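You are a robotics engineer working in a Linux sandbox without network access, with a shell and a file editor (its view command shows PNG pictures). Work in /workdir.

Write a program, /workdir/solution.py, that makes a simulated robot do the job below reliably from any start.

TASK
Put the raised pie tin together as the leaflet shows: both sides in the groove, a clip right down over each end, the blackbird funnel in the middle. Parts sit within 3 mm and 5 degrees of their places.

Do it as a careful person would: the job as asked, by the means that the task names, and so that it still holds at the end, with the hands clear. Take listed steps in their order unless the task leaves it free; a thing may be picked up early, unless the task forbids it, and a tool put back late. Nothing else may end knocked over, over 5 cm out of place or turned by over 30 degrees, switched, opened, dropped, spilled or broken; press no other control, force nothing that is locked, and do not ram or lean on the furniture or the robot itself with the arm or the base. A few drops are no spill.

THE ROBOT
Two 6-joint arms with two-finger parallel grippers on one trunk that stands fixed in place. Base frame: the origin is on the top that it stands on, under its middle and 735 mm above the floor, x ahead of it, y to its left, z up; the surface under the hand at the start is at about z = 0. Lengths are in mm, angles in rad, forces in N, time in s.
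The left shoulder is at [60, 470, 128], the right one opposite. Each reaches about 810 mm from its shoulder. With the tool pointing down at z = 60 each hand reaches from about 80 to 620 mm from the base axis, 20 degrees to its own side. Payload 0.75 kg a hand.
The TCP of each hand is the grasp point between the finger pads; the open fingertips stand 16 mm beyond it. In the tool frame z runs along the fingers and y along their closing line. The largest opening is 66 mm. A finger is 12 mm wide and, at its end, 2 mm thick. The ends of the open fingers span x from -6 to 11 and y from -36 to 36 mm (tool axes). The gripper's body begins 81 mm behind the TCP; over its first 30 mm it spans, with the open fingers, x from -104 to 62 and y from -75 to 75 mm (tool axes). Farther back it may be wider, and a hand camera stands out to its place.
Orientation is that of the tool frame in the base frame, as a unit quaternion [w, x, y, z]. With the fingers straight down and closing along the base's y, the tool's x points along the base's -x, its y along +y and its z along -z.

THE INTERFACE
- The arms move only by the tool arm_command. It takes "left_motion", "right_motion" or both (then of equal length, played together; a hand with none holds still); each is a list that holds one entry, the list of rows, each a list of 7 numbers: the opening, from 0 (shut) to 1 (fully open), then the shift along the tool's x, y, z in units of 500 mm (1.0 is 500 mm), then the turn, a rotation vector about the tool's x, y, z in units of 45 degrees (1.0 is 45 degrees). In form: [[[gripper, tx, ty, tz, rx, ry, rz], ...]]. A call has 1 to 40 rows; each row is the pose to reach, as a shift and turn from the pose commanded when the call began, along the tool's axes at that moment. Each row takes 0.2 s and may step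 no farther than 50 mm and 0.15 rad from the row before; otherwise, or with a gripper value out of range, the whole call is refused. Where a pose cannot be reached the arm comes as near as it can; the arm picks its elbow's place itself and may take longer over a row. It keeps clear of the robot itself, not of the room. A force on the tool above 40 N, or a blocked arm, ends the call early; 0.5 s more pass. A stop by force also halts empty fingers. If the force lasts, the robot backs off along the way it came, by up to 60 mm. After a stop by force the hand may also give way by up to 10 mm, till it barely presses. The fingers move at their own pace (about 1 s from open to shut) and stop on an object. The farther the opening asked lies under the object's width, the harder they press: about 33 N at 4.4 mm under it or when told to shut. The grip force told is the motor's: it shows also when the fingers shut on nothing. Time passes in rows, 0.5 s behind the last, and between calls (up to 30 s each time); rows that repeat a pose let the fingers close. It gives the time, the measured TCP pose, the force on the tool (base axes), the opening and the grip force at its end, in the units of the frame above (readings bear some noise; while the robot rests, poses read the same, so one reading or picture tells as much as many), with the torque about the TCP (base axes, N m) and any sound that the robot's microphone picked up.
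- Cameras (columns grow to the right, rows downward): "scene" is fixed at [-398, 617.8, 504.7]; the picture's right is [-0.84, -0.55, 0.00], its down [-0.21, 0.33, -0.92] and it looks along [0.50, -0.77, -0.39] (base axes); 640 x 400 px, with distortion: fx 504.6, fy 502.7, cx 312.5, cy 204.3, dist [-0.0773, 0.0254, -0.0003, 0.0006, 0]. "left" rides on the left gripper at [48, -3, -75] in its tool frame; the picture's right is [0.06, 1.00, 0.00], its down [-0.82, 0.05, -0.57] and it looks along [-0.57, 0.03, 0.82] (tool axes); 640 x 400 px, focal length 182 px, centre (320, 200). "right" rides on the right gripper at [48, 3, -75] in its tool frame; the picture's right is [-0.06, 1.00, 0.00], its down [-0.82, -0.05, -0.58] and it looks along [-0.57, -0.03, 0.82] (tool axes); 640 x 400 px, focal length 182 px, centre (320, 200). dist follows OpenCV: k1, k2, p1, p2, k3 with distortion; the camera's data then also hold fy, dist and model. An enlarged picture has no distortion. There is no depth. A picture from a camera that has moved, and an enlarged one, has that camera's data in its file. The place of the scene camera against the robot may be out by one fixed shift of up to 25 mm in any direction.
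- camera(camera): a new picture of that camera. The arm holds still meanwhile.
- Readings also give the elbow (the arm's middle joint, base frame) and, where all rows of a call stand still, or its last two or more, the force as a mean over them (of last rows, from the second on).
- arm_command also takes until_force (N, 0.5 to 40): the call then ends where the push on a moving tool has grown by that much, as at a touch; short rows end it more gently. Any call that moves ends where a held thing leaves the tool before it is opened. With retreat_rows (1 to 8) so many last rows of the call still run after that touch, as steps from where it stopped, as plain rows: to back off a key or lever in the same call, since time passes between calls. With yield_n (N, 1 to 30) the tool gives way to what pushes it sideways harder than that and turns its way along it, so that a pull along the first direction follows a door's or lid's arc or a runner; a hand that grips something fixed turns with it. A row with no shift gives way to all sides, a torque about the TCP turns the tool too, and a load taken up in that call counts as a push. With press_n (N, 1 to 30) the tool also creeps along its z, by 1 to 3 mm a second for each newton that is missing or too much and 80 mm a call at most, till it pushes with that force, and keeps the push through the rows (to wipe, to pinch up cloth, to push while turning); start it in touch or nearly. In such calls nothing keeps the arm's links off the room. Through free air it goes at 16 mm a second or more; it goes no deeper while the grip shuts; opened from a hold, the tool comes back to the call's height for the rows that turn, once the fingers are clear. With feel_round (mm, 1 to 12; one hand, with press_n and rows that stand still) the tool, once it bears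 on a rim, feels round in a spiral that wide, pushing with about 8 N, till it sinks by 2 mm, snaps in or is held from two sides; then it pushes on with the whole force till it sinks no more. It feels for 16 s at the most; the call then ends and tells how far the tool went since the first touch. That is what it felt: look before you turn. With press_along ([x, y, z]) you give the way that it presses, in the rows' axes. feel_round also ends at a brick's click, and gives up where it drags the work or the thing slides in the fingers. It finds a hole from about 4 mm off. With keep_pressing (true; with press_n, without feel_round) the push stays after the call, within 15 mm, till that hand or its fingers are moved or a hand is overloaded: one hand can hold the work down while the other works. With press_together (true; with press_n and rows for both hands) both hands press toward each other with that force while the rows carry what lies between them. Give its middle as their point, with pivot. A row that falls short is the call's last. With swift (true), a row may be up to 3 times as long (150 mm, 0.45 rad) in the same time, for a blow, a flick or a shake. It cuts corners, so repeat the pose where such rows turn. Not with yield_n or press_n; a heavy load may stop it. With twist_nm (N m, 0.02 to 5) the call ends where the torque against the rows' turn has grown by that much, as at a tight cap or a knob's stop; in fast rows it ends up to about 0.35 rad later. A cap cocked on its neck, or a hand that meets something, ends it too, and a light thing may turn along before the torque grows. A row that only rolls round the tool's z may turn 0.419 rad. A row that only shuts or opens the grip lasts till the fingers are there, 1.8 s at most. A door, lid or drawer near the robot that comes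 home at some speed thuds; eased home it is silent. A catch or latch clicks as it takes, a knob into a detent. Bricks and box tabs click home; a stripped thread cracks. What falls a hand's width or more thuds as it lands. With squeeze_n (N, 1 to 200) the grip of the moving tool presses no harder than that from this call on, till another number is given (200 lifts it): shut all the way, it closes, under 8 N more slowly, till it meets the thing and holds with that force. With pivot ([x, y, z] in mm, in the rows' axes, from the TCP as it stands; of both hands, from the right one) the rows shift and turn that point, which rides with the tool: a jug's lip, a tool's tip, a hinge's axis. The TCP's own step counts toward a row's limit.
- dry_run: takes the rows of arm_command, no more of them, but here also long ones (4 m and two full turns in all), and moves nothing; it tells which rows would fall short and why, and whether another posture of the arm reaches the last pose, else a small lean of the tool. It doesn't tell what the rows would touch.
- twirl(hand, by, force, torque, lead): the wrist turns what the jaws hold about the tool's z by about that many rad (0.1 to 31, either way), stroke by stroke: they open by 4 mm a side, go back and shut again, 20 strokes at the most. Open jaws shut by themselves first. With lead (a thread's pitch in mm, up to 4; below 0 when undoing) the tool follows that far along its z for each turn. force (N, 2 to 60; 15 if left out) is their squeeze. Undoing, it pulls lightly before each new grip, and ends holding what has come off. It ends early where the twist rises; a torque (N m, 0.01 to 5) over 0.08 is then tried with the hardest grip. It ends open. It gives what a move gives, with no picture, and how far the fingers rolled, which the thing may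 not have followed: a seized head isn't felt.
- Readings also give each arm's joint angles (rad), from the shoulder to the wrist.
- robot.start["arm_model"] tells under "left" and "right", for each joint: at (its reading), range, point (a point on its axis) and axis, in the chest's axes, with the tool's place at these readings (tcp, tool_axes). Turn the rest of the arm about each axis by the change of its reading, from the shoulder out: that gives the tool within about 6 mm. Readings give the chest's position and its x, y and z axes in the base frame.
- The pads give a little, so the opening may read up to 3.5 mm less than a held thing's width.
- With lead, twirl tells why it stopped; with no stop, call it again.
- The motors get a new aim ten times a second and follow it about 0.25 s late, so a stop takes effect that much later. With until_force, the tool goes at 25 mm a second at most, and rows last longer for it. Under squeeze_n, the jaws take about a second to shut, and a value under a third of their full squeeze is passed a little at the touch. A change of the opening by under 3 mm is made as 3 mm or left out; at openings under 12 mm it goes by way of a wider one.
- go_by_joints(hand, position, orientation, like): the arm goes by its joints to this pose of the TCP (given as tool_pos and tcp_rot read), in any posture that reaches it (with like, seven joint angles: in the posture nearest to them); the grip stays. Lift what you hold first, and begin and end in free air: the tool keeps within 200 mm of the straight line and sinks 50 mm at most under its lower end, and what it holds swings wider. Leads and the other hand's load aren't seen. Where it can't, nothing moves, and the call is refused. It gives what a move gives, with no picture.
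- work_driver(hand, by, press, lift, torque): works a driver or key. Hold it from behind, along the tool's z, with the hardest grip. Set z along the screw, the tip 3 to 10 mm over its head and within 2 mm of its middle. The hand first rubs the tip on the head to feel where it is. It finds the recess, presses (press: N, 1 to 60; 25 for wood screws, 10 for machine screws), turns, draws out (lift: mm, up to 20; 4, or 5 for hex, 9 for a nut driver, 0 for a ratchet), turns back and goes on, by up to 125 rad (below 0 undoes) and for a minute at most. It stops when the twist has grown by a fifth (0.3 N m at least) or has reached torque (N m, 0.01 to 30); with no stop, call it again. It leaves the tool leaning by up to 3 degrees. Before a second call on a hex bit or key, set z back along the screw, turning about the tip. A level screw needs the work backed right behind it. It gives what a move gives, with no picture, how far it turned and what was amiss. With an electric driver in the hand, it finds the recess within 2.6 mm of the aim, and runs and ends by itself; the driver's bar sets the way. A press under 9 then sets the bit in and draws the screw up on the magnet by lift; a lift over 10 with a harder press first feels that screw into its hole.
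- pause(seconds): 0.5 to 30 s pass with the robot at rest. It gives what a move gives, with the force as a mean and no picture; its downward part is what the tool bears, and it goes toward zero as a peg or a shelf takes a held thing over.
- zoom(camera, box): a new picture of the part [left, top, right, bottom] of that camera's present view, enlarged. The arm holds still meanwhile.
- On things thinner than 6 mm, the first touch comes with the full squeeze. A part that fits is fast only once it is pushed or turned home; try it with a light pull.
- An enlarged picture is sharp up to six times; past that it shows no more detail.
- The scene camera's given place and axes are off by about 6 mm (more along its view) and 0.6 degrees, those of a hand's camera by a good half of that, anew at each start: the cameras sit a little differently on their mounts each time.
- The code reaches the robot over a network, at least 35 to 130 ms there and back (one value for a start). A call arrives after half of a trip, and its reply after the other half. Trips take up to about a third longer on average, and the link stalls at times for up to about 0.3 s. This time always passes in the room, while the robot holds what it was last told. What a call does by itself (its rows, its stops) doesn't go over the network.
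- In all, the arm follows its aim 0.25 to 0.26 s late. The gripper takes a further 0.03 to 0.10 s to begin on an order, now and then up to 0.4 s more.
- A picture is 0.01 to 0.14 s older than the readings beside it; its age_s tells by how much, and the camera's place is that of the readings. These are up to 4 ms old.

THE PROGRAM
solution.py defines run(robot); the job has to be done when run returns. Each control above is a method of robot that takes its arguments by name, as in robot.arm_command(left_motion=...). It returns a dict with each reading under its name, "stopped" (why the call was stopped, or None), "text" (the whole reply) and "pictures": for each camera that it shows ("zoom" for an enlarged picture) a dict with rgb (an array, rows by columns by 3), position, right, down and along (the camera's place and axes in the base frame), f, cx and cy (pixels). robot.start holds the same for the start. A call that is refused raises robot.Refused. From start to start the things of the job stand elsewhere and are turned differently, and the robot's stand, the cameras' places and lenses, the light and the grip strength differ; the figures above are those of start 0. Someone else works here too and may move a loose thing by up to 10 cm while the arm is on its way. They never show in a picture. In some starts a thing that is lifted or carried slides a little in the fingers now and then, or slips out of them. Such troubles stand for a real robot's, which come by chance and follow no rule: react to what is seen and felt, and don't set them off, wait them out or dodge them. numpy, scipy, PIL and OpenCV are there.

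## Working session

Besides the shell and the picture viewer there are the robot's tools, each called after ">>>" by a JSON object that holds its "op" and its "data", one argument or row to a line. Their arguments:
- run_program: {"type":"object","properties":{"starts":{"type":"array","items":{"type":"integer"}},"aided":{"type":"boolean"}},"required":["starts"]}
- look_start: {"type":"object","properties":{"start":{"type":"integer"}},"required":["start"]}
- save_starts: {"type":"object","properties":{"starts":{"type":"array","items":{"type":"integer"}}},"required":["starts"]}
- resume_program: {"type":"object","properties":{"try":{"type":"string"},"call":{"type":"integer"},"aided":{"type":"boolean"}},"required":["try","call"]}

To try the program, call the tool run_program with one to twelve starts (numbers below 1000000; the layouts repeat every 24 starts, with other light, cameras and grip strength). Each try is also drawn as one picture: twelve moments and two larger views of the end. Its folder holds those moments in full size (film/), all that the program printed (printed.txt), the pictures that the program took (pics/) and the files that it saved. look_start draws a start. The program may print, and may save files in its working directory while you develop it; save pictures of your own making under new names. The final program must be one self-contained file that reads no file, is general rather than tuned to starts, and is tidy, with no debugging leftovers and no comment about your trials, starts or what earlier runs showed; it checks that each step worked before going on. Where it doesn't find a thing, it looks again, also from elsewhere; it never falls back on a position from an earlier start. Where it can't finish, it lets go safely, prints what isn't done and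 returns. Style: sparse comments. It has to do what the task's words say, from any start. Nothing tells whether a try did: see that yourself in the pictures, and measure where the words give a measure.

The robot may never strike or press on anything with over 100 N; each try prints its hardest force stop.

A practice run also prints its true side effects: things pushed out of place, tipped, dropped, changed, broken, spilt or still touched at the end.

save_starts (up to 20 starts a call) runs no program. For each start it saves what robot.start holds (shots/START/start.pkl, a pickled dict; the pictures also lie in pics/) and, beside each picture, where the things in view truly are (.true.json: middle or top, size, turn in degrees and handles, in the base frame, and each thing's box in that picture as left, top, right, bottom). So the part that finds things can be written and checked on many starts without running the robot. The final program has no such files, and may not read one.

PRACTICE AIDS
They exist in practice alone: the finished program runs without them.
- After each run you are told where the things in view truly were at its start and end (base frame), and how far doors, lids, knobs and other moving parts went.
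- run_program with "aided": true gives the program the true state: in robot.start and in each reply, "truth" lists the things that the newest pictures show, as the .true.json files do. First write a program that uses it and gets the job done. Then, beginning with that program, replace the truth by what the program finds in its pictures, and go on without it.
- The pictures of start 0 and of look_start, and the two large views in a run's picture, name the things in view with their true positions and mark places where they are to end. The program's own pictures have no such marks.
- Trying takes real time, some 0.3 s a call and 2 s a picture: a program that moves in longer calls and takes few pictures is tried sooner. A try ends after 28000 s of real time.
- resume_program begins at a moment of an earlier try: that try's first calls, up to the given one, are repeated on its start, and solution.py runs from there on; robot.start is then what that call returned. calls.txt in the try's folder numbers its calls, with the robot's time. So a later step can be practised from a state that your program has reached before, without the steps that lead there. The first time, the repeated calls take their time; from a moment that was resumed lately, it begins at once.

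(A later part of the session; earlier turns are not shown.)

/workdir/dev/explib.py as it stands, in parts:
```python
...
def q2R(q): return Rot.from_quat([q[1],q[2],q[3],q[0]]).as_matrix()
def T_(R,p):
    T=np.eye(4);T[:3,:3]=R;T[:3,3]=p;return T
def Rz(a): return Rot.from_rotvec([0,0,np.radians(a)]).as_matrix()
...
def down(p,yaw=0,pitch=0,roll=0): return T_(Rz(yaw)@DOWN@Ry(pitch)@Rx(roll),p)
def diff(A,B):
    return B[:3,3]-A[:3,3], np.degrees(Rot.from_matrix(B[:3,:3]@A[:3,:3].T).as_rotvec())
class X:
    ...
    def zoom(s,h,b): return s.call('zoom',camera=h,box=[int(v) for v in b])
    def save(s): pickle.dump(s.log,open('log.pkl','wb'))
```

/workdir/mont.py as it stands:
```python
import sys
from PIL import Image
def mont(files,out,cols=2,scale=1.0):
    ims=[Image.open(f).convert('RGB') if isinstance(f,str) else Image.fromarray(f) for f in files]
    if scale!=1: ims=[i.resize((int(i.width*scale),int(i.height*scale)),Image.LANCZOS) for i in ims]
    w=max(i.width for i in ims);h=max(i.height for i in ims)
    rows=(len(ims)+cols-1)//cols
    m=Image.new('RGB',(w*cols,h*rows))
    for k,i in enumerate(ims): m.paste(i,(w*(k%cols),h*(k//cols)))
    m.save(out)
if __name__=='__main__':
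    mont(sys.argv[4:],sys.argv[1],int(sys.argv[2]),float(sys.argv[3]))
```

>>> {"op": "run_program", "data": {
  "starts": [17],
  "aided": true
}}

```text
start 17: the program ran to its end; ended at 46 s after 59 calls; force stops 0; side effects: none; picture: runs/005_start17/film.png
truly, at the start (base frame, mm): pie tin base middle [253.0, 63.0, 9.0], turned 88.0 degrees; fluted tin side middle [333.0, 355.0, 38.0], turned 47.0 degrees; fluted tin side middle [283.0, -280.0, 38.0], turned -100.0 degrees; copper clip middle [124.0, -118.0, 50.0], turned -64.0 degrees; copper clip middle [150.0, -172.0, 50.0], turned -64.0 degrees; blackbird pie funnel middle [158.0, 238.0, 46.0], turned 21.0 degrees; leaflet middle [495.0, -67.0, 133.0], turned -103.0 degrees; clip holder middle [137.0, -145.0, 33.0], turned -64.0 degrees
truly, at the end (base frame, mm): pie tin base middle [253.0, 63.0, 9.0], turned 88.0 degrees; fluted tin side middle [333.0, 355.0, 38.0], turned 47.0 degrees; fluted tin side middle [283.0, -280.0, 38.0], turned -100.0 degrees; copper clip middle [124.0, -118.0, 50.0], turned -64.0 degrees; copper clip middle [150.0, -172.0, 50.0], turned -64.0 degrees; blackbird pie funnel middle [158.0, 238.0, 46.0], turned 21.0 degrees; clip holder middle [137.0, -145.0, 33.0], turned -64.0 degrees; leaflet middle [495.0, -67.0, 133.0], turned -103.0 degrees
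 [249.   1. 100.] err [  0.4   0.1 -11.7] [-1.72 -0.11 -0.11] F [3.6, 9.8, 0.4] t 36.4 None []
      [249.4, 1.1, 88.3] [1.194, 0.597, 0.0, 1.155, -0.01, 1.415, 1.196]
47 right go [249.  -1. 100.] err [ -0.1   0.3 -11.1] [-1.6  -0.11  0.  ] F [3.0, 10.2, 0.4] t 37.2 None []
      [248.9, -0.7, 88.9] [1.192, 0.59, 0.0, 1.168, -0.01, 1.41, 1.194]
48 right go [249.  -1. 102.] err [ -0.4  -0.5 -12.9] [-1.83  0.    0.  ] F [1.3, 5.3, -1.5] t 37.9 None []
      [248.6, -1.5, 89.1] [1.192, 0.59, 0.0, 1.168, -0.01, 1.414, 1.194]
49 right go [249.  -1. 104.] err [ -0.6  -0.8 -13.8] [-1.95  0.    0.  ] F [1.1, 6.2, -2.4] t 38.7 None []
      [248.4, -1.8, 90.2] [1.192, 0.586, 0.0, 1.168, -0.01, 1.419, 1.194]
50 right go [249.  -1. 106.] err [ -0.8  -1.5 -15.5] [-2.06  0.11  0.  ] F [1.0, 3.8, -2.9] t 39.5 None []
      [248.2, -2.5, 90.5] [1.192, 0.586, 0.0, 1.168, -0.01, 1.422, 1.194]
51 right go [249.  -1. 108.] err [ -1.3  -2.6 -17. ] [-2.41  0.23  0.  ] F [-0.4, 0.5, -3.8] t 40.2 None []
      [247.7, -3.6, 91.0] [1.192, 0.586, 0.0, 1.166, -0.01, 1.429, 1.194]
52 right go [249.  -1. 110.] err [ -1.   -2.3 -16.7] [-2.29  0.23  0.  ] F [0.3, -0.1, -4.5] t 41.0 None []
      [248.0, -3.3, 93.3] [1.192, 0.586, 0.0, 1.161, -0.01, 1.435, 1.194]
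53 right go [249.  -1. 108.] err [ -0.9  -2.1 -14.4] [-2.29  0.23  0.  ] F [1.1, 3.8, -2.2] t 41.8 None []
      [248.1, -3.1, 93.6] [1.192, 0.586, 0.0, 1.159, -0.01, 1.435, 1.194]
54 right go [249.  -1. 106.] err [ -0.1  -0.9 -12.3] [-1.83  0.    0.  ] F [1.1, 5.6, -1.6] t 42.5 None []
      [248.9, -1.9, 93.7] [1.192, 0.585, 0.0, 1.159, -0.01, 1.428, 1.194]
55 right go [249.  -1. 104.] err [  0.1  -0.1 -10. ] [-1.6  -0.11  0.  ] F [3.0, 8.2, 0.2] t 43.3 None []
      [249.1, -1.1, 94.0] [1.192, 0.585, 0.0, 1.159, -0.01, 1.424, 1.194]
56 right go [249.  -1. 102.] err [ 0.6  0.7 -8.6] [-1.38 -0.23  0.  ] F [3.3, 8.0, 1.2] t 44.1 None []
      [249.6, -0.3, 93.4] [1.192, 0.585, 0.0, 1.162, -0.01, 1.415, 1.194]
57 right go [249.  -1. 100.] err [ 0.9  1.1 -6.9] [-1.15 -0.23  0.  ] F [2.0, 6.5, 0.8] t 44.9 None []
      [249.9, 0.1, 93.1] [1.192, 0.585, 0.0, 1.162, -0.01, 1.412, 1.194]
58 right go [249.  -1.  98.] err [ 0.2  0.2 -8.5] [-1.26 -0.23  0.  ] F [2.2, 8.8, 0.0] t 45.6 None []
      [249.2, -0.8, 89.5] [1.192, 0.585, 0.0, 1.175, -0.01, 1.403, 1.194]
59 right go [249.  -1.  96.] err [ 0.3  0.4 -7. ] [-1.26 -0.23  0.  ] F [2.3, 7.2, 0.5] t 46.4 None []
      [249.3, -0.6, 89.0] [1.192, 0.585, 0.0, 1.176, -0.01, 1.4, 1.194]
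```

```bash
cd /workdir; cut -c1-200 runs/005_start17/printed.txt | head -82; ls runs/005_start17/pics/*.png | tr '\n' ' '
```

```text
1 left go [330. 420. 230.] err [ 0.5  0.7 -2.3] [-1.03  0.34  0.11] F [4.6, -1.7, 1.3] t 3.0 None []
time_s: 3.0
left_tool_pos: [330.5, 420.7, 227.7]
left_tcp_rot: [-0.003, -0.001, 1.0, -0.009]
left_contact_force: [4.6, -1.7, 1.3]
left_moment: [0.01, -0.06, 0.08]
left_grip_width: 66.0
left_finger_force: 0.0
left_joint angles: [0.168, -0.276, 0.0, 1.866, 0.019, 1.555, 0.169]
left_elbow: [36.0, 473.9, 433.0]
right_tool_pos: [334.4, -336.9, 232.4]
right_tcp_rot: [-0.009, -0.001, 1.0, -0.002]
right_contact_force: [0.3, 1.2, -0.6]
right_moment: [-0.07, 0.0, -0.03]
right_grip_width: 66.0
right_finger_force: 0.0
right_joint angles: [0.45, -0.168, 0.0, 1.744, 0.003, 1.583, 0.447]
right_elbow: [67.9, -466.1, 434.1]
left joints allow a turn about the tool's z of: [3.142, -2.793]
chest position: [0.1, -0.1, 127.9]
chest axes: [[1.0, 0.0, 0.0], [0.0, 1.0, 0.0], [0.0, 0.0, 1.0]]
2 right go [253.   3. 200.] err [ 2.3 -4.7 -3.8] [-1.05 -0.41 -0.65] F [-3.9, -9.2, -3.8] t 6.1 None []
4 right go [253.  63. 120.] err [ 3.9 -4.  -4.5] [-1.13 -0.49  0.  ] F [-3.8, -13.1, -3.3] t 7.4 None []
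6 right go [253.  63.  80.] err [ -0.1   0.1 -13.6] [-2.   -0.04  0.16] F [3.7, 8.7, -1.4] t 8.8 None []
11 right go [253.  63.  80.] err [ 4.  -2.5 -4.6] [-0.89 -0.24  0.  ] F [-4.2, -10.7, -1.7] t 10.6 None []
13 right go [253.  43.  80.] err [  0.2  -0.4 -15.3] [-1.95 -0.11  0.92] F [3.8, 11.8, -0.6] t 13.8 None []
15 right go [303.  43.  80.] err [ 1.5 -2.7 -3.1] [-1.15 -0.34 -0.23] F [-5.7, -11.1, -1.9] t 14.8 None []
20 right go [303.  43.  80.] err [ 1.9 -1.7 -3.2] [-1.03 -0.23 -0.11] F [-2.4, -5.4, -0.5] t 17.5 None []
23 right go [253.   3. 100.] err [  4.9  -0.6 -12.2] [-1.6  -0.11  0.  ] F [4.2, 9.8, 0.7] t 18.7 None []
24 right go [255.   3. 100.] err [  2.6  -2.  -12.9] [-1.72 -0.11  0.  ] F [2.6, 4.4, -0.6] t 19.4 None []
      [257.6, 1.0, 87.1] [1.178, 0.611, 0.0, 1.138, -0.012, 1.421, 1.18]
25 right go [257.   3. 100.] err [  0.4  -2.4 -12.6] [-1.83  0.    0.  ] F [-0.8, -0.4, -1.9] t 20.2 None []
      [257.4, 0.6, 87.4] [1.178, 0.609, 0.0, 1.138, -0.012, 1.422, 1.18]
26 right go [259.   3. 100.] err [ -1.7  -2.8 -12.4] [-1.95  0.    0.  ] F [-1.6, -2.9, -2.9] t 21.0 None []
      [257.3, 0.2, 87.6] [1.178, 0.609, 0.0, 1.138, -0.012, 1.424, 1.18]
27 right go [261.   3. 100.] err [-1.5 -1.8 -8.7] [-1.49 -0.11 -0.11] F [-2.2, -4.7, -2.0] t 21.8 None []
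      [259.5, 1.2, 91.3] [1.175, 0.609, 0.0, 1.126, -0.012, 1.429, 1.176]
28 right go [263.   3. 100.] err [-1.5 -1.6 -6.5] [-1.38 -0.23 -0.11] F [-3.4, -5.5, -1.7] t 22.5 None []
      [261.5, 1.4, 93.5] [1.171, 0.609, 0.0, 1.119, -0.012, 1.435, 1.173]
29 right go [261.   3. 100.] err [ 0.7 -1.4 -6.4] [-1.26 -0.23 -0.11] F [-0.6, -2.0, -0.1] t 23.3 None []
      [261.7, 1.6, 93.6] [1.171, 0.609, 0.0, 1.117, -0.012, 1.435, 1.173]
30 right go [259.   3. 100.] err [ 2.9 -0.8 -6.3] [-1.03 -0.34 -0.11] F [1.8, 2.6, 0.8] t 24.1 None []
      [261.9, 2.2, 93.7] [1.171, 0.609, 0.0, 1.117, -0.012, 1.431, 1.175]
31 right go [257.   3. 100.] err [ 5.  -0.5 -6.4] [-1.03 -0.34 -0.11] F [3.2, 7.0, 0.5] t 24.8 None []
      [262.0, 2.5, 93.6] [1.171, 0.609, 0.0, 1.117, -0.012, 1.431, 1.175]
32 right go [255.   3. 100.] err [ 6.3 -1.1 -7.4] [-1.15 -0.23 -0.23] F [4.0, 7.0, 0.6] t 25.6 None []
      [261.3, 1.9, 92.6] [1.173, 0.609, 0.0, 1.121, -0.012, 1.429, 1.178]
33 right go [253.   3. 100.] err [ 5.9 -1.  -9.4] [-1.38 -0.23 -0.23] F [4.4, 8.6, 0.7] t 26.4 None []
      [258.9, 2.0, 90.6] [1.176, 0.609, 0.0, 1.127, -0.012, 1.426, 1.182]
34 right go [251.   3. 100.] err [  5.8  -0.9 -10.9] [-1.49 -0.23 -0.23] F [4.3, 9.0, 1.1] t 27.1 None []
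      [256.8, 2.1, 89.1] [1.18, 0.609, 0.0, 1.133, -0.012, 1.422, 1.185]
35 right go [249.   3. 100.] err [  5.5  -0.9 -12.6] [-1.72 -0.11 -0.23] F [4.0, 8.7, 0.3] t 27.9 None []
      [254.5, 2.1, 87.4] [1.185, 0.609, 0.0, 1.138, -0.012, 1.421, 1.189]
36 right go [249.   5. 100.] err [  4.4  -3.4 -12.5] [-1.83  0.   -0.23] F [0.3, -1.9, -3.1] t 28.7 None []
      [253.4, 1.6, 87.5] [1.187, 0.607, 0.0, 1.14, -0.012, 1.422, 1.19]
37 right go [249.   7. 100.] err [ 4.7 -3.7 -8.8] [-1.49 -0.11 -0.23] F [-2.0, -6.1, -3.0] t 29.5 None []
      [253.7, 3.3, 91.2] [1.187, 0.607, 0.0, 1.127, -0.012, 1.429, 1.192]
38 right go [249.   9. 100.] err [ 4.1 -4.1 -6.2] [-1.26 -0.23 -0.23] F [-1.0, -7.1, -2.5] t 30.2 None []
      [253.1, 4.9, 93.8] [1.189, 0.607, 0.0, 1.121, -0.012, 1.435, 1.194]
39 right go [249.  11. 100.] err [ 4.4 -3.8 -2.6] [-1.03 -0.34 -0.23] F [-3.0, -9.8, -1.3] t 31.0 None []
      [253.4, 7.2, 97.4] [1.19, 0.611, 0.0, 1.103, -0.012, 1.442, 1.194]
40 right go [249.  13. 100.] err [ 3.9 -3.6 -2.6] [-1.03 -0.34 -0.23] F [-3.4, -9.7, -1.3] t 31.8 None []
      [252.9, 9.4, 97.4] [1.192, 0.618, 0.0, 1.091, -0.012, 1.447, 1.196]
41 right go [249.  11. 100.] err [ 4.  -1.1 -2.6] [-0.92 -0.34 -0.23] F [0.9, 0.0, 0.9] t 32.5 None []
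      [253.0, 9.9, 97.4] [1.192, 0.618, 0.0, 1.089, -0.012, 1.447, 1.196]
42 right go [249.   9. 100.] err [ 3.7 -0.5 -5.7] [-1.15 -0.34 -0.11] F [2.5, 6.3, 1.9] t 33.3 None []
      [252.7, 8.5, 94.3] [1.192, 0.618, 0.0, 1.1, -0.012, 1.44, 1.196]
43 right go [249.   7. 100.] err [  2.7  -0.5 -10.6] [-1.6  -0.11 -0.11] F [3.5, 9.9, 0.5] t 34.1 None []
      [251.7, 6.5, 89.4] [1.194, 0.618, 0.0, 1.117, -0.012, 1.431, 1.196]
44 right go [249.   5. 100.] err [  2.3   0.2 -12.1] [-1.72 -0.11 -0.11] F [4.2, 9.1, -0.5] t 34.9 None []
      [251.3, 5.2, 87.9] [1.194, 0.616, 0.0, 1.124, -0.01, 1.428, 1.196]
45 right go [249.   3. 100.] err [  1.4   0.1 -12.2] [-1.72 -0.11 -0.11] F [3.3, 10.7, 0.7] t 35.6 None []
      [250.4, 3.1, 87.8] [1.194, 0.607, 0.0, 1.14, -0.01, 1.421, 1.196]
46 right go [249.   1. 100.] err [  0.4   0.1 -11.7] [-1.72 -0.11 -0.11] F [3.6, 9.8, 0.4] t 36.4 None []
      [249.4, 1.1, 88.3] [1.194, 0.597, 0.0, 1.155, -0.01, 1.415, 1.196]
47 right go [249.  -1. 100.] err [ -0.1   0.3 -11.1] [-1.6  -0.11  0.  ] F [3.0, 10.2, 0.4] t 37.2 None []
      [248.9, -0.7, 88.9] [1.192, 0.59, 0.0, 1.168, -0.01, 1.41, 1.194]
48 right go [249.  -1. 102.] err [ -0.4  -0.5 -12.9] [-1.83  0.    0.  ] F [1.3, 5.3, -1.5] t 37.9 None []
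      [248.6, -1.5, 89.1] [1.192, 0.59, 0.0, 1.168, -0.01, 1.414, 1.194]
49 right go [249.  -1. 104.] err [ -0.6  -0.8 -13.8] [-1.95  0.    0.  ] F [1.1, 6.2, -2.4] t 38.7 None []
      [248.4, -1.8, 90.2] [1.192, 0.586, 0.0, 1.168, -0.01, 1.419, 1.194]
50 right go [249.  -1. 106.] err [ -0.8  -1.5 -15.5] [-2.06  0.11  0.  ] F [1.0, 3.8, -2.9] t 39.5 None []
runs/005_start17/pics/000_left.png runs/005_start17/pics/000_right.png runs/005_start17/pics/000_scene.png runs/005_start17/pics/004_right.png runs/005_start17/pics/006_right.png runs/005_start17/pics/008_right.png runs/005_start17/pics/009_zoom.png runs/005_start17/pics/010_zoom.png runs/005_start17/pics/011_zoom.png runs/005_start17/pics/013_right.png runs/005_start17/pics/016_right.png runs/005_start17/pics/018_right.png runs/005_start17/pics/019_zoom.png runs/005_start17/pics/020_zoom.png runs/005_start17/pics/021_zoom.png runs/005_start17/pics/023_right.png runs/005_start17/pics/024_zoom.png 
```

```bash
cd /workdir; P=runs/005_start17/pics; python3 mont.py pics/a.png 2 1 $P/006_right.png $P/008_right.png $P/009_zoom.png $P/010_zoom.png $P/018_right.png $P/019_zoom.png $P/023_right.png $P/024_zoom.png; cat $P/008_right.json $P/009_zoom.json $P/010_zoom.json
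```

```text
{"position": [250.0, -10.2, 116.8], "right": [-0.9983, 0.0532, 0.022], "down": [0.0467, 0.5245, 0.8501], "along": [0.0337, 0.8498, -0.5261], "f": 181.5, "cx": 320.0, "cy": 200.0, "age_s": 0.078}{"position": [249.8, -10.2, 116.8], "right": [-0.9983, 0.0537, 0.0226], "down": [0.0474, 0.5233, 0.8509], "along": [0.0339, 0.8505, -0.5249], "f": 363.1, "cx": 320.0, "cy": 400.0, "age_s": 0.091}{"position": [249.6, -10.1, 116.6], "right": [-0.9982, 0.0539, 0.0229], "down": [0.0478, 0.5228, 0.8511], "along": [0.0339, 0.8507, -0.5245], "f": 726.1, "cx": 320.0, "cy": 800.0, "age_s": 0.072}
```

View /workdir/pics/a.png

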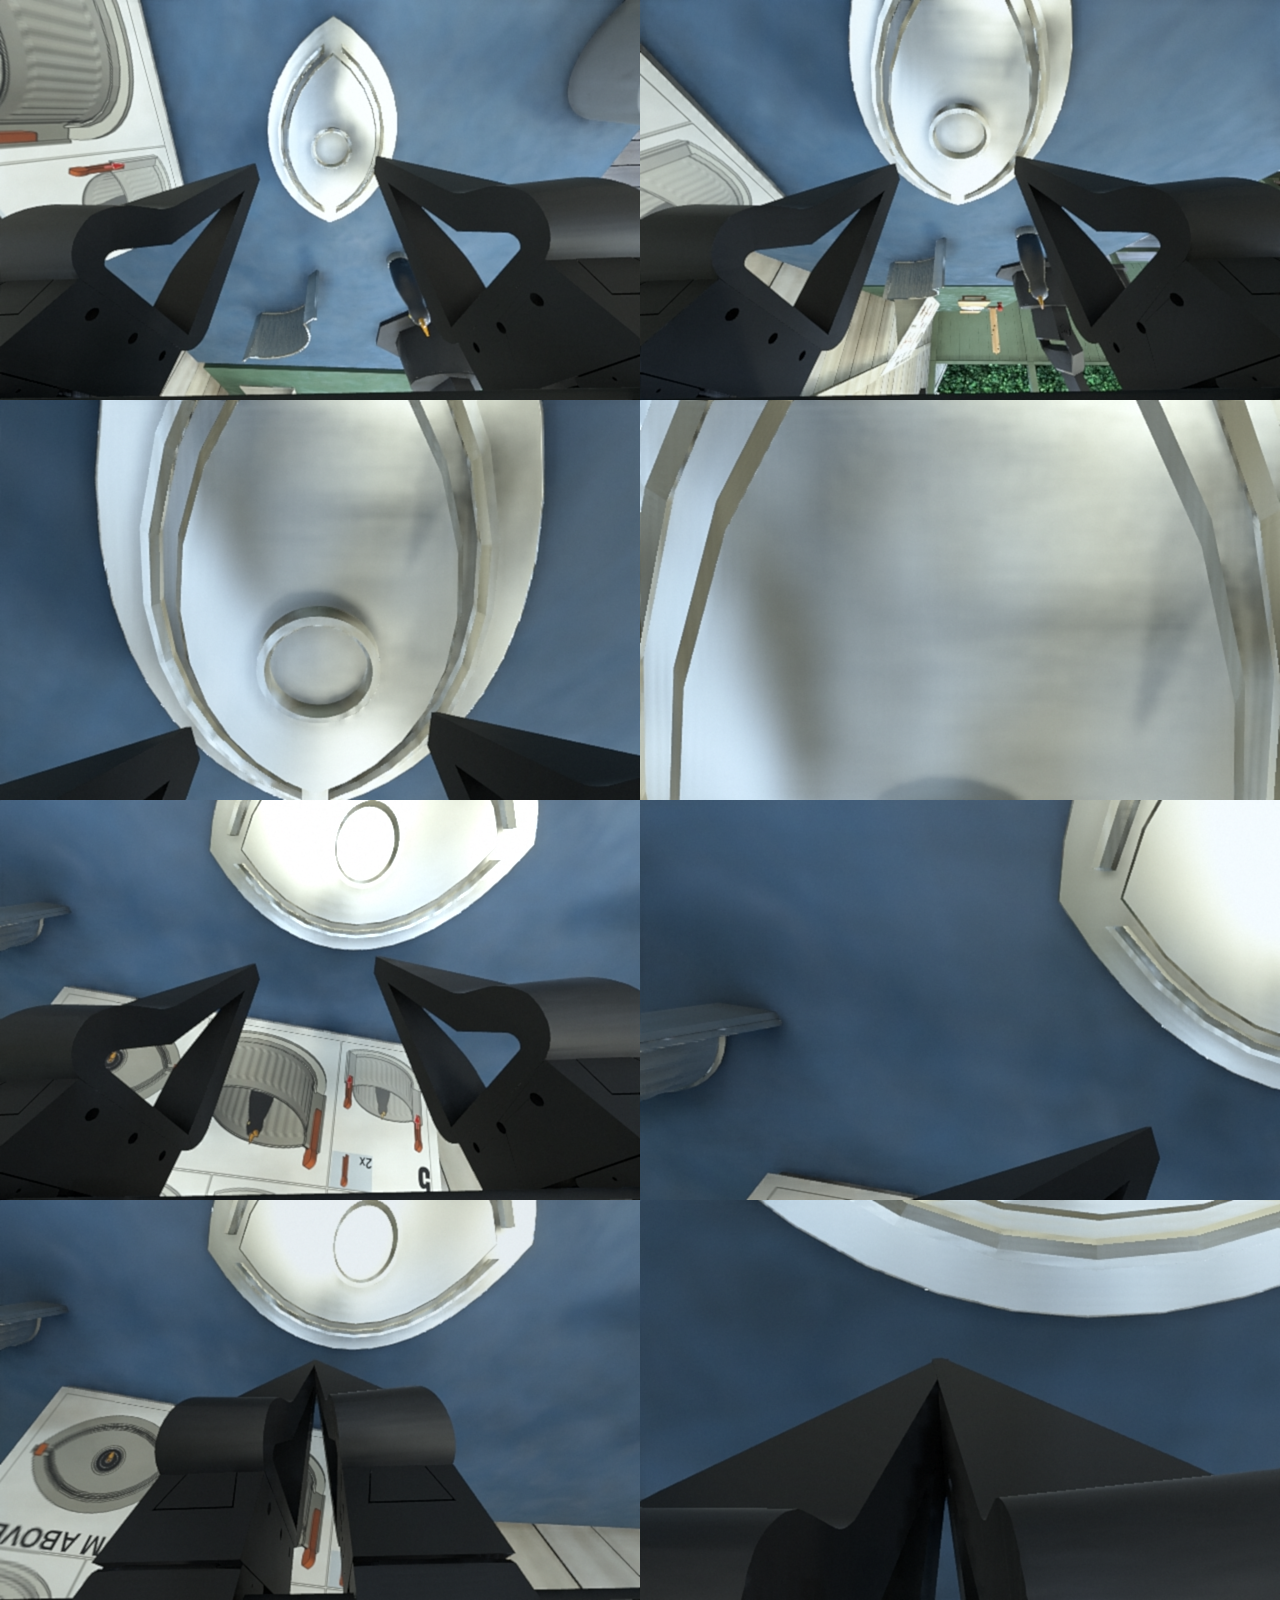

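```bash
cd /workdir; cat > dev/vis0.py <<'E'
import sys; sys.path.insert(0,'/workdir/dev')
from explib import *
import cv2
from scipy.ndimage import map_coordinates, gaussian_filter1d
class View:
    def __init__(s,p):
        s.rgb=p['rgb'];s.f=p['f'];s.c=np.array([p['cx'],p['cy']])
        R=np.stack([p['right'],p['down'],p['along']],1);u,_,v=np.linalg.svd(R)
        s.T=T_(u@v,p['position']);s.h,s.w=s.rgb.shape[:2]
    def proj(s,P,T=None):
        T=s.T if T is None else T
        Q=(P-T[:3,3])@T[:3,:3]
        return Q[...,:2]/Q[...,2:]*s.f+s.c-0.5
    def ray(s,uv):
        uv=np.asarray(uv,float)
        d=np.concatenate([(uv+0.5-s.c)/s.f,np.ones(uv.shape[:-1]+(1,))],-1)
        return d@s.T[:3,:3].T
    def onz(s,uv,z):
        d=s.ray(uv);return s.T[:3,3]+d*((z-s.T[2,3])/d[...,2:])
def ap(T,P): return P@T[:3,:3].T+T[:3,3]
def ex(x): return T_(Rot.from_rotvec(x[3:]).as_matrix(),x[:3])
def oval(R=109.17,c=42.67,z=3,n=60):
    a=np.arccos(c/R)*np.linspace(-0.97,0.97,n)
    P=np.stack([R*np.sin(a),R*np.cos(a)-c,z+0*a],1);N=np.stack([np.sin(a),np.cos(a),0*a],1)
    f=np.array([-1,-1,1])
    P=np.vstack([P,P*f]);N=np.vstack([N,N*f])
    return P,np.cross([0,0,1],N),N
def fit_base(views,T,R=109.17,c=42.67,z=2.5,ranges=(25,12,6,3,3)):
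    P,Tg,N=oval(R,c,z)
    for rg in ranges:
        obs=[]
        for v in views:
            k=np.sqrt(v.f/181.5)
            uv=v.proj(ap(T,P));t=v.proj(ap(T,P+Tg*.1))-uv;t/=np.linalg.norm(t,axis=1)[:,None]
            n=np.stack([t[:,1],-t[:,0]],1);n*=np.sign(((v.proj(ap(T,P+N*.1))-uv)*n).sum(1))[:,None]
            s=np.arange(-rg*k-2,rg*k+2.01,.25)
            pts=uv[:,None]+s[None,:,None]*n[:,None]
            im=v.rgb.astype(np.float32)
            prof=np.stack([map_coordinates(im[...,ch],[pts[...,1],pts[...,0]],order=1,mode='nearest') for ch in range(3)],-1)
            g=-gaussian_filter1d(prof[...,0],2.5,order=1,axis=1)*4
            out=np.roll(prof,-12,1);blue=(out[...,2]-out[...,0])/(out[...,2]+out[...,0]+10)
            g*=(blue>0.18)&(out[...,2]>45)
            i=g.argmax(1).clip(1,len(s)-2);r=np.arange(len(i))
            a,b,c_=g[r,i-1],g[r,i],g[r,i+1]
            off=s[i]+0.25*np.clip((a-c_)/(2*(a-2*b+c_)-1e-9),-1,1)
            q=uv+off[:,None]*n
            ok=(b>8)&(q>2).all(1)&(q<[v.w-3,v.h-3]).all(1)&(uv>0).all(1)&(uv<[v.w,v.h]).all(1)
            obs.append((v,P[ok],q[ok],n[ok]))
        def res(x): return np.concatenate([((v.proj(ap(T@ex(x),p))-q)*n).sum(1) for v,p,q,n in obs])
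        from scipy.optimize import least_squares
        sol=least_squares(res,np.zeros(6),loss='cauchy',f_scale=max(.3,rg/8),x_scale=[1,1,1,.01,.01,.01])
        r=res(sol.x);T=T@ex(sol.x)
    return T,r,obs
E
cat > dev/a1.py <<'E'
from vis0 import *
L=pickle.load(open('/workdir/runs/005_start17/log.pkl','rb'))
Tb=T_(Rz(88),[253,63,0])
for n,name,k,r,last,cmd in L:
    for c,p in r.get('pictures',{}).items():
        if c!='right': continue
        v=View(p)
        T,res,obs=fit_base([v],Tb)
        E=Tb@np.linalg.inv(T)
        tool=T_(q2R(last['right_tcp_rot']),last['right_tool_pos'])
        print(n,len(res),'med',np.median(abs(res)).round(2),'cam err',*diff(v.T,E@v.T),'tcp err',diff(tool,E@tool)[0],'tool-frame rot',tool[:3,:3].T@diff(tool,E@tool)[1],last['right_joint angles'])
        print('    mount',(np.linalg.inv(tool)@v.T)[:3,3])
E
cd dev; python3 a1.py
```

```text
3 111 med 0.11 cam err [ 5.34 -2.93  2.93] [-2.77 -0.8   0.25] tcp err [ 6.23 -6.66  0.84] tool-frame rot [ 0.84  2.76 -0.25] [1.182, 0.579, 0.0, 0.824, -0.014, 1.751, -0.382]
    mount [ 47.74   2.83 -75.66]
5 96 med 0.12 cam err [ 3.33 -0.97  5.3 ] [-3.18 -0.92  0.31] tcp err [ 4.32 -5.24  2.93] tool-frame rot [ 0.92  3.18 -0.32] [1.22, 0.895, 0.0, 0.518, -0.016, 1.744, -0.353]
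    mount [ 47.4    2.96 -75.1 ]
7 74 med 0.12 cam err [ 2.25 -3.11  2.4 ] [-3.28 -1.02  2.36] tcp err [ 0.23 -6.04 -1.68] tool-frame rot [ 0.01  3.29 -2.57] [1.169, 0.565, 0.0, 1.342, 0.201, 0.873, -0.504]
    mount [ 47.77   3.07 -75.03]
12 82 med 0.13 cam err [2.29 0.51 5.05] [-3.22 -1.35  0.92] tcp err [ 3.39 -3.76  2.62] tool-frame rot [ 1.36  3.22 -0.91] [1.218, 0.876, 0.0, 0.693, -0.01, 1.587, -0.353]
    mount [ 48.08   3.08 -75.17]
14 78 med 0.12 cam err [ 3.59 -0.71  0.88] [-2.63 -1.68  1.49] tcp err [ 5.92 -2.83  2.6 ] tool-frame rot [ 2.65 -1.69 -1.44] [1.215, 0.796, 0.0, 0.88, -0.012, 1.497, 1.201]
    mount [ 47.89   3.12 -75.13]
16 65 med 0.11 cam err [4.12 2.61 1.64] [-3.42 -1.16  1.03] tcp err [ 5.73 -0.93  3.  ] tool-frame rot [ 3.41 -1.19 -1.03] [1.127, 0.878, 0.0, 0.684, -0.012, 1.595, 1.131]
    mount [ 47.76   2.71 -75.06]
21 66 med 0.09 cam err [0.94 2.55 2.02] [-3.4  -2.23  1.4 ] tcp err [ 3.95 -0.6   4.31] tool-frame rot [ 3.39 -2.27 -1.38] [1.127, 0.881, 0.0, 0.677, -0.012, 1.597, 1.129]
    mount [ 48.11   2.85 -75.06]
```

```bash
cd /workdir; cat > solution.py <<'E'
import sys; sys.path.insert(0,'/workdir/dev')
from vis0 import *
def zoom_at(x,cam,v,P,k):
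    uv=v.proj(np.array(P,float));w,h=640/k,400/k
    l=np.clip(uv[0]-w/2,0,640-w);t=np.clip(uv[1]-h/2,0,400-h)
    return x.zoom(cam,[l,t,l+w,t+h])
def run(robot):
    x=X(robot)
    th=robot.start['truth']
    get=lambda n:[t for t in th if t['name']==n]
    sc=View(robot.start['pictures']['scene'])
    x.go('left',down([330,420,260]))
    b=get('pie tin base')[0]
    zoom_at(x,'scene',sc,b['centre'],6)
    for c in get('copper clip'): zoom_at(x,'scene',sc,c['centre'],6)
    zoom_at(x,'scene',sc,get('blackbird pie funnel')[0]['centre'],5)
    s=get('fluted tin side')[0]
    Ts=T_(Rz(s['yaw']),s['centre'])
    for e in (-1,1): zoom_at(x,'scene',sc,ap(Ts,np.array([e*92,-24,20])),6)
    def views(h,P,poses,ks,extra=[]):
        for T in poses:
            x.go(h,T,hold=2); v=View(x.cam(h)['pictures'][h])
            sh=np.array([*(np.array(P[:2])-[60,470 if h=='left' else -470]),0.]);sh/=np.linalg.norm(sh)
            v.T[:3,:3]=Rot.from_rotvec(np.cross([0,0,1],sh)*np.radians(3)).as_matrix()@v.T[:3,:3]
            for k in ks: zoom_at(x,h,v,P,k)
            for Q,k in extra: zoom_at(x,h,v,Q,k)
    s=get('fluted tin side')[1];Ts=T_(Rz(s['yaw']),s['centre']);c=np.array(s['centre'])
    e1,e2=ap(Ts,np.array([92,-24,37.])),ap(Ts,np.array([-92,-24,37.]))
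    views('right',c,[down(c+[60,0,100],0,15),down(c+[90,0,70],0,0)],[2],[(e1,6),(e2,6)])
    cl=get('copper clip')[1];c=np.array(cl['centre']);Tc=T_(Rz(cl['yaw']),c)
    x.go('right',down([250,-250,200],60))
    views('right',c+[0,0,10],[down(ap(Tc,np.array([-20.,0,75])),cl['yaw']+180,0),down(ap(Tc,np.array([15.,0,80])),cl['yaw']+180,-30),down(ap(Tc,np.array([0.,20,75])),cl['yaw']+90,0)],[3,6])
    x.go('right',down([250,-150,200],60))
    c=np.array(b['centre'])
    views('right',c,[down(c+[0,0,110],90,15),down(c+[60,0,110],0,15)],[2],[(c+[0,-80,0],6),(c+[0,0,0],6),(c+[-50,0,0],6)])
    x.go('right',down([250,-250,200],0))
    c=np.array(get('blackbird pie funnel')[0]['centre'])
    views('left',c+[0,0,30],[down(c+[0,0,110],-60,0),down(c+[-20,30,100],-60,25)],[2,6])
    x.save()
E
```

```text
(no output)
```

>>> {"op": "run_program", "data": {
  "starts": [17],
  "aided": true
}}

```text
start 17: the program ran to its end; ended at 30 s after 52 calls; force stops 0; side effects: none; picture: runs/006_start17/film.png
truly, at the start (base frame, mm): pie tin base middle [253.0, 63.0, 9.0], turned 88.0 degrees; fluted tin side middle [333.0, 355.0, 38.0], turned 47.0 degrees; fluted tin side middle [283.0, -280.0, 38.0], turned -100.0 degrees; copper clip middle [124.0, -118.0, 50.0], turned -64.0 degrees; copper clip middle [150.0, -172.0, 50.0], turned -64.0 degrees; blackbird pie funnel middle [158.0, 238.0, 46.0], turned 21.0 degrees; leaflet middle [495.0, -67.0, 133.0], turned -103.0 degrees; clip holder middle [137.0, -145.0, 33.0], turned -64.0 degrees
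truly, at the end (base frame, mm): pie tin base middle [253.0, 63.0, 9.0], turned 88.0 degrees; fluted tin side middle [333.0, 355.0, 38.0], turned 47.0 degrees; fluted tin side middle [283.0, -280.0, 38.0], turned -100.0 degrees; copper clip middle [124.0, -118.0, 50.0], turned -64.0 degrees; copper clip middle [150.0, -172.0, 50.0], turned -64.0 degrees; blackbird pie funnel middle [158.0, 238.0, 46.0], turned 21.0 degrees; leaflet middle [506.0, -68.0, 133.0], turned -101.0 degrees; clip holder middle [137.0, -145.0, 33.0], turned -64.0 degrees
1 left go [330. 420. 260.] err [ 0.5  0.8 -2.5] [-0.8   0.34  0.  ] F [4.6, -1.7, 1.8] t 3.0 None []
8 right go [ 343. -280.  138.] err [-0.9 -2.9  2.5] [-0.39 -0.3  -0.3 ] F [-5.5, -3.3, 0.6] t 5.2 None []
13 right go [ 373. -280.  108.] err [ 2.5 -0.9 -1.2] [-0.23  0.11 -0.11] F [5.4, 1.7, 0.0] t 7.1 None []
18 right go [ 250. -250.  200.] err [ 0.6 -0.1 -3.5] [-0.73  0.11 -1.02] F [2.4, 1.5, -1.7] t 9.8 None []
19 right go [ 141.23 -154.02  125.  ] err [ 2.77 -1.28  0.5 ] [-0.29 -0.9  -0.58] F [0.0, -1.4, 0.5] t 12.4 None []
23 right go [ 156.58 -185.48  130.  ] err [ 0.52  0.48 -1.6 ] [-0.61 -0.57  0.2 ] F [2.4, 3.8, 0.6] t 14.6 None []
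27 right go [ 167.98 -163.23  125.  ] err [ 1.82 -4.17 -2.2 ] [-0.68 -0.63 -0.23] F [-1.2, -4.9, -1.9] t 18.4 None []
31 right go [ 250. -150.  200.] err [-3.2 -0.8 -2.5] [-0.69 -0.4   0.  ] F [-3.7, -4.4, -2.2] t 20.2 None []
32 right go [253.  63. 119.] err [  0.8 -39.7  12.3] [ 2.23 -1.2  -5.98] F [-2.2, -6.7, -0.2] t 22.1 None []
38 right go [313.  63. 119.] err [-58.5 -39.5  10.3] [ 0.96 -2.63 78.59] F [-0.4, 0.1, 0.3] t 23.4 None []
44 right go [ 250. -250.  200.] err [130.7 211.7 -36. ] [-4.83  5.32 76.98] F [-4.1, -5.0, -1.2] t 25.4 None []
45 left go [158. 238. 156.] err [-0.6  0.4  2. ] [-0.91 -0.66  0.41] F [-0.4, 1.1, 0.8] t 28.1 None []
49 left go [138. 268. 146.] err [-0.3  2.7 -0.1] [-0.62 -0.81  0.08] F [-2.3, 4.9, -1.1] t 30.1 None []
```

```bash
cd /workdir; ls runs/006_start17/pics/*.png | xargs -n1 basename | tr '\n' ' '; cat > dev/ld.py <<'E'
from vis0 import *
sys.path.insert(0,'/workdir')
from mont import mont
def pics(run):
    L=pickle.load(open(f'/workdir/runs/{run}/log.pkl','rb'))
    return {n:list(r['pictures'].values())[0] for n,name,k,r,last,cmd in L if r.get('pictures')}
E
cd dev; python3 -c "
from ld import *
P=pics('006_start17');print(list(P))
mont([P[i]['rgb'] for i in (3,4,6,7,21,22,25,26)],'/workdir/pics/a.png')
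mont([P[i]['rgb'] for i in (10,11,12,15,16,17,29,30)],'/workdir/pics/b.png')
"
```

```text
000_left.png 000_right.png 000_scene.png 002_zoom.png 003_zoom.png 004_zoom.png 005_zoom.png 006_zoom.png 007_zoom.png 010_right.png 011_zoom.png 012_zoom.png 013_zoom.png 015_right.png 016_zoom.png 017_zoom.png 018_zoom.png 022_right.png 023_zoom.png 024_zoom.png 026_right.png 027_zoom.png 028_zoom.png 031_right.png 032_zoom.png 033_zoom.png 036_right.png 037_zoom.png 038_zoom.png 039_zoom.png 040_zoom.png 042_right.png 044_zoom.png 045_zoom.png 046_zoom.png 047_zoom.png 050_left.png 051_zoom.png 052_zoom.png 055_left.png 056_zoom.png 057_zoom.png [2, 3, 4, 5, 6, 7, 9, 10, 11, 12, 14, 15, 16, 17, 20, 21, 22, 24, 25, 26, 28, 29, 30, 33, 34, 35, 36, 37, 39, 40, 41, 42, 43, 46, 47, 48, 50, 51, 52]
```

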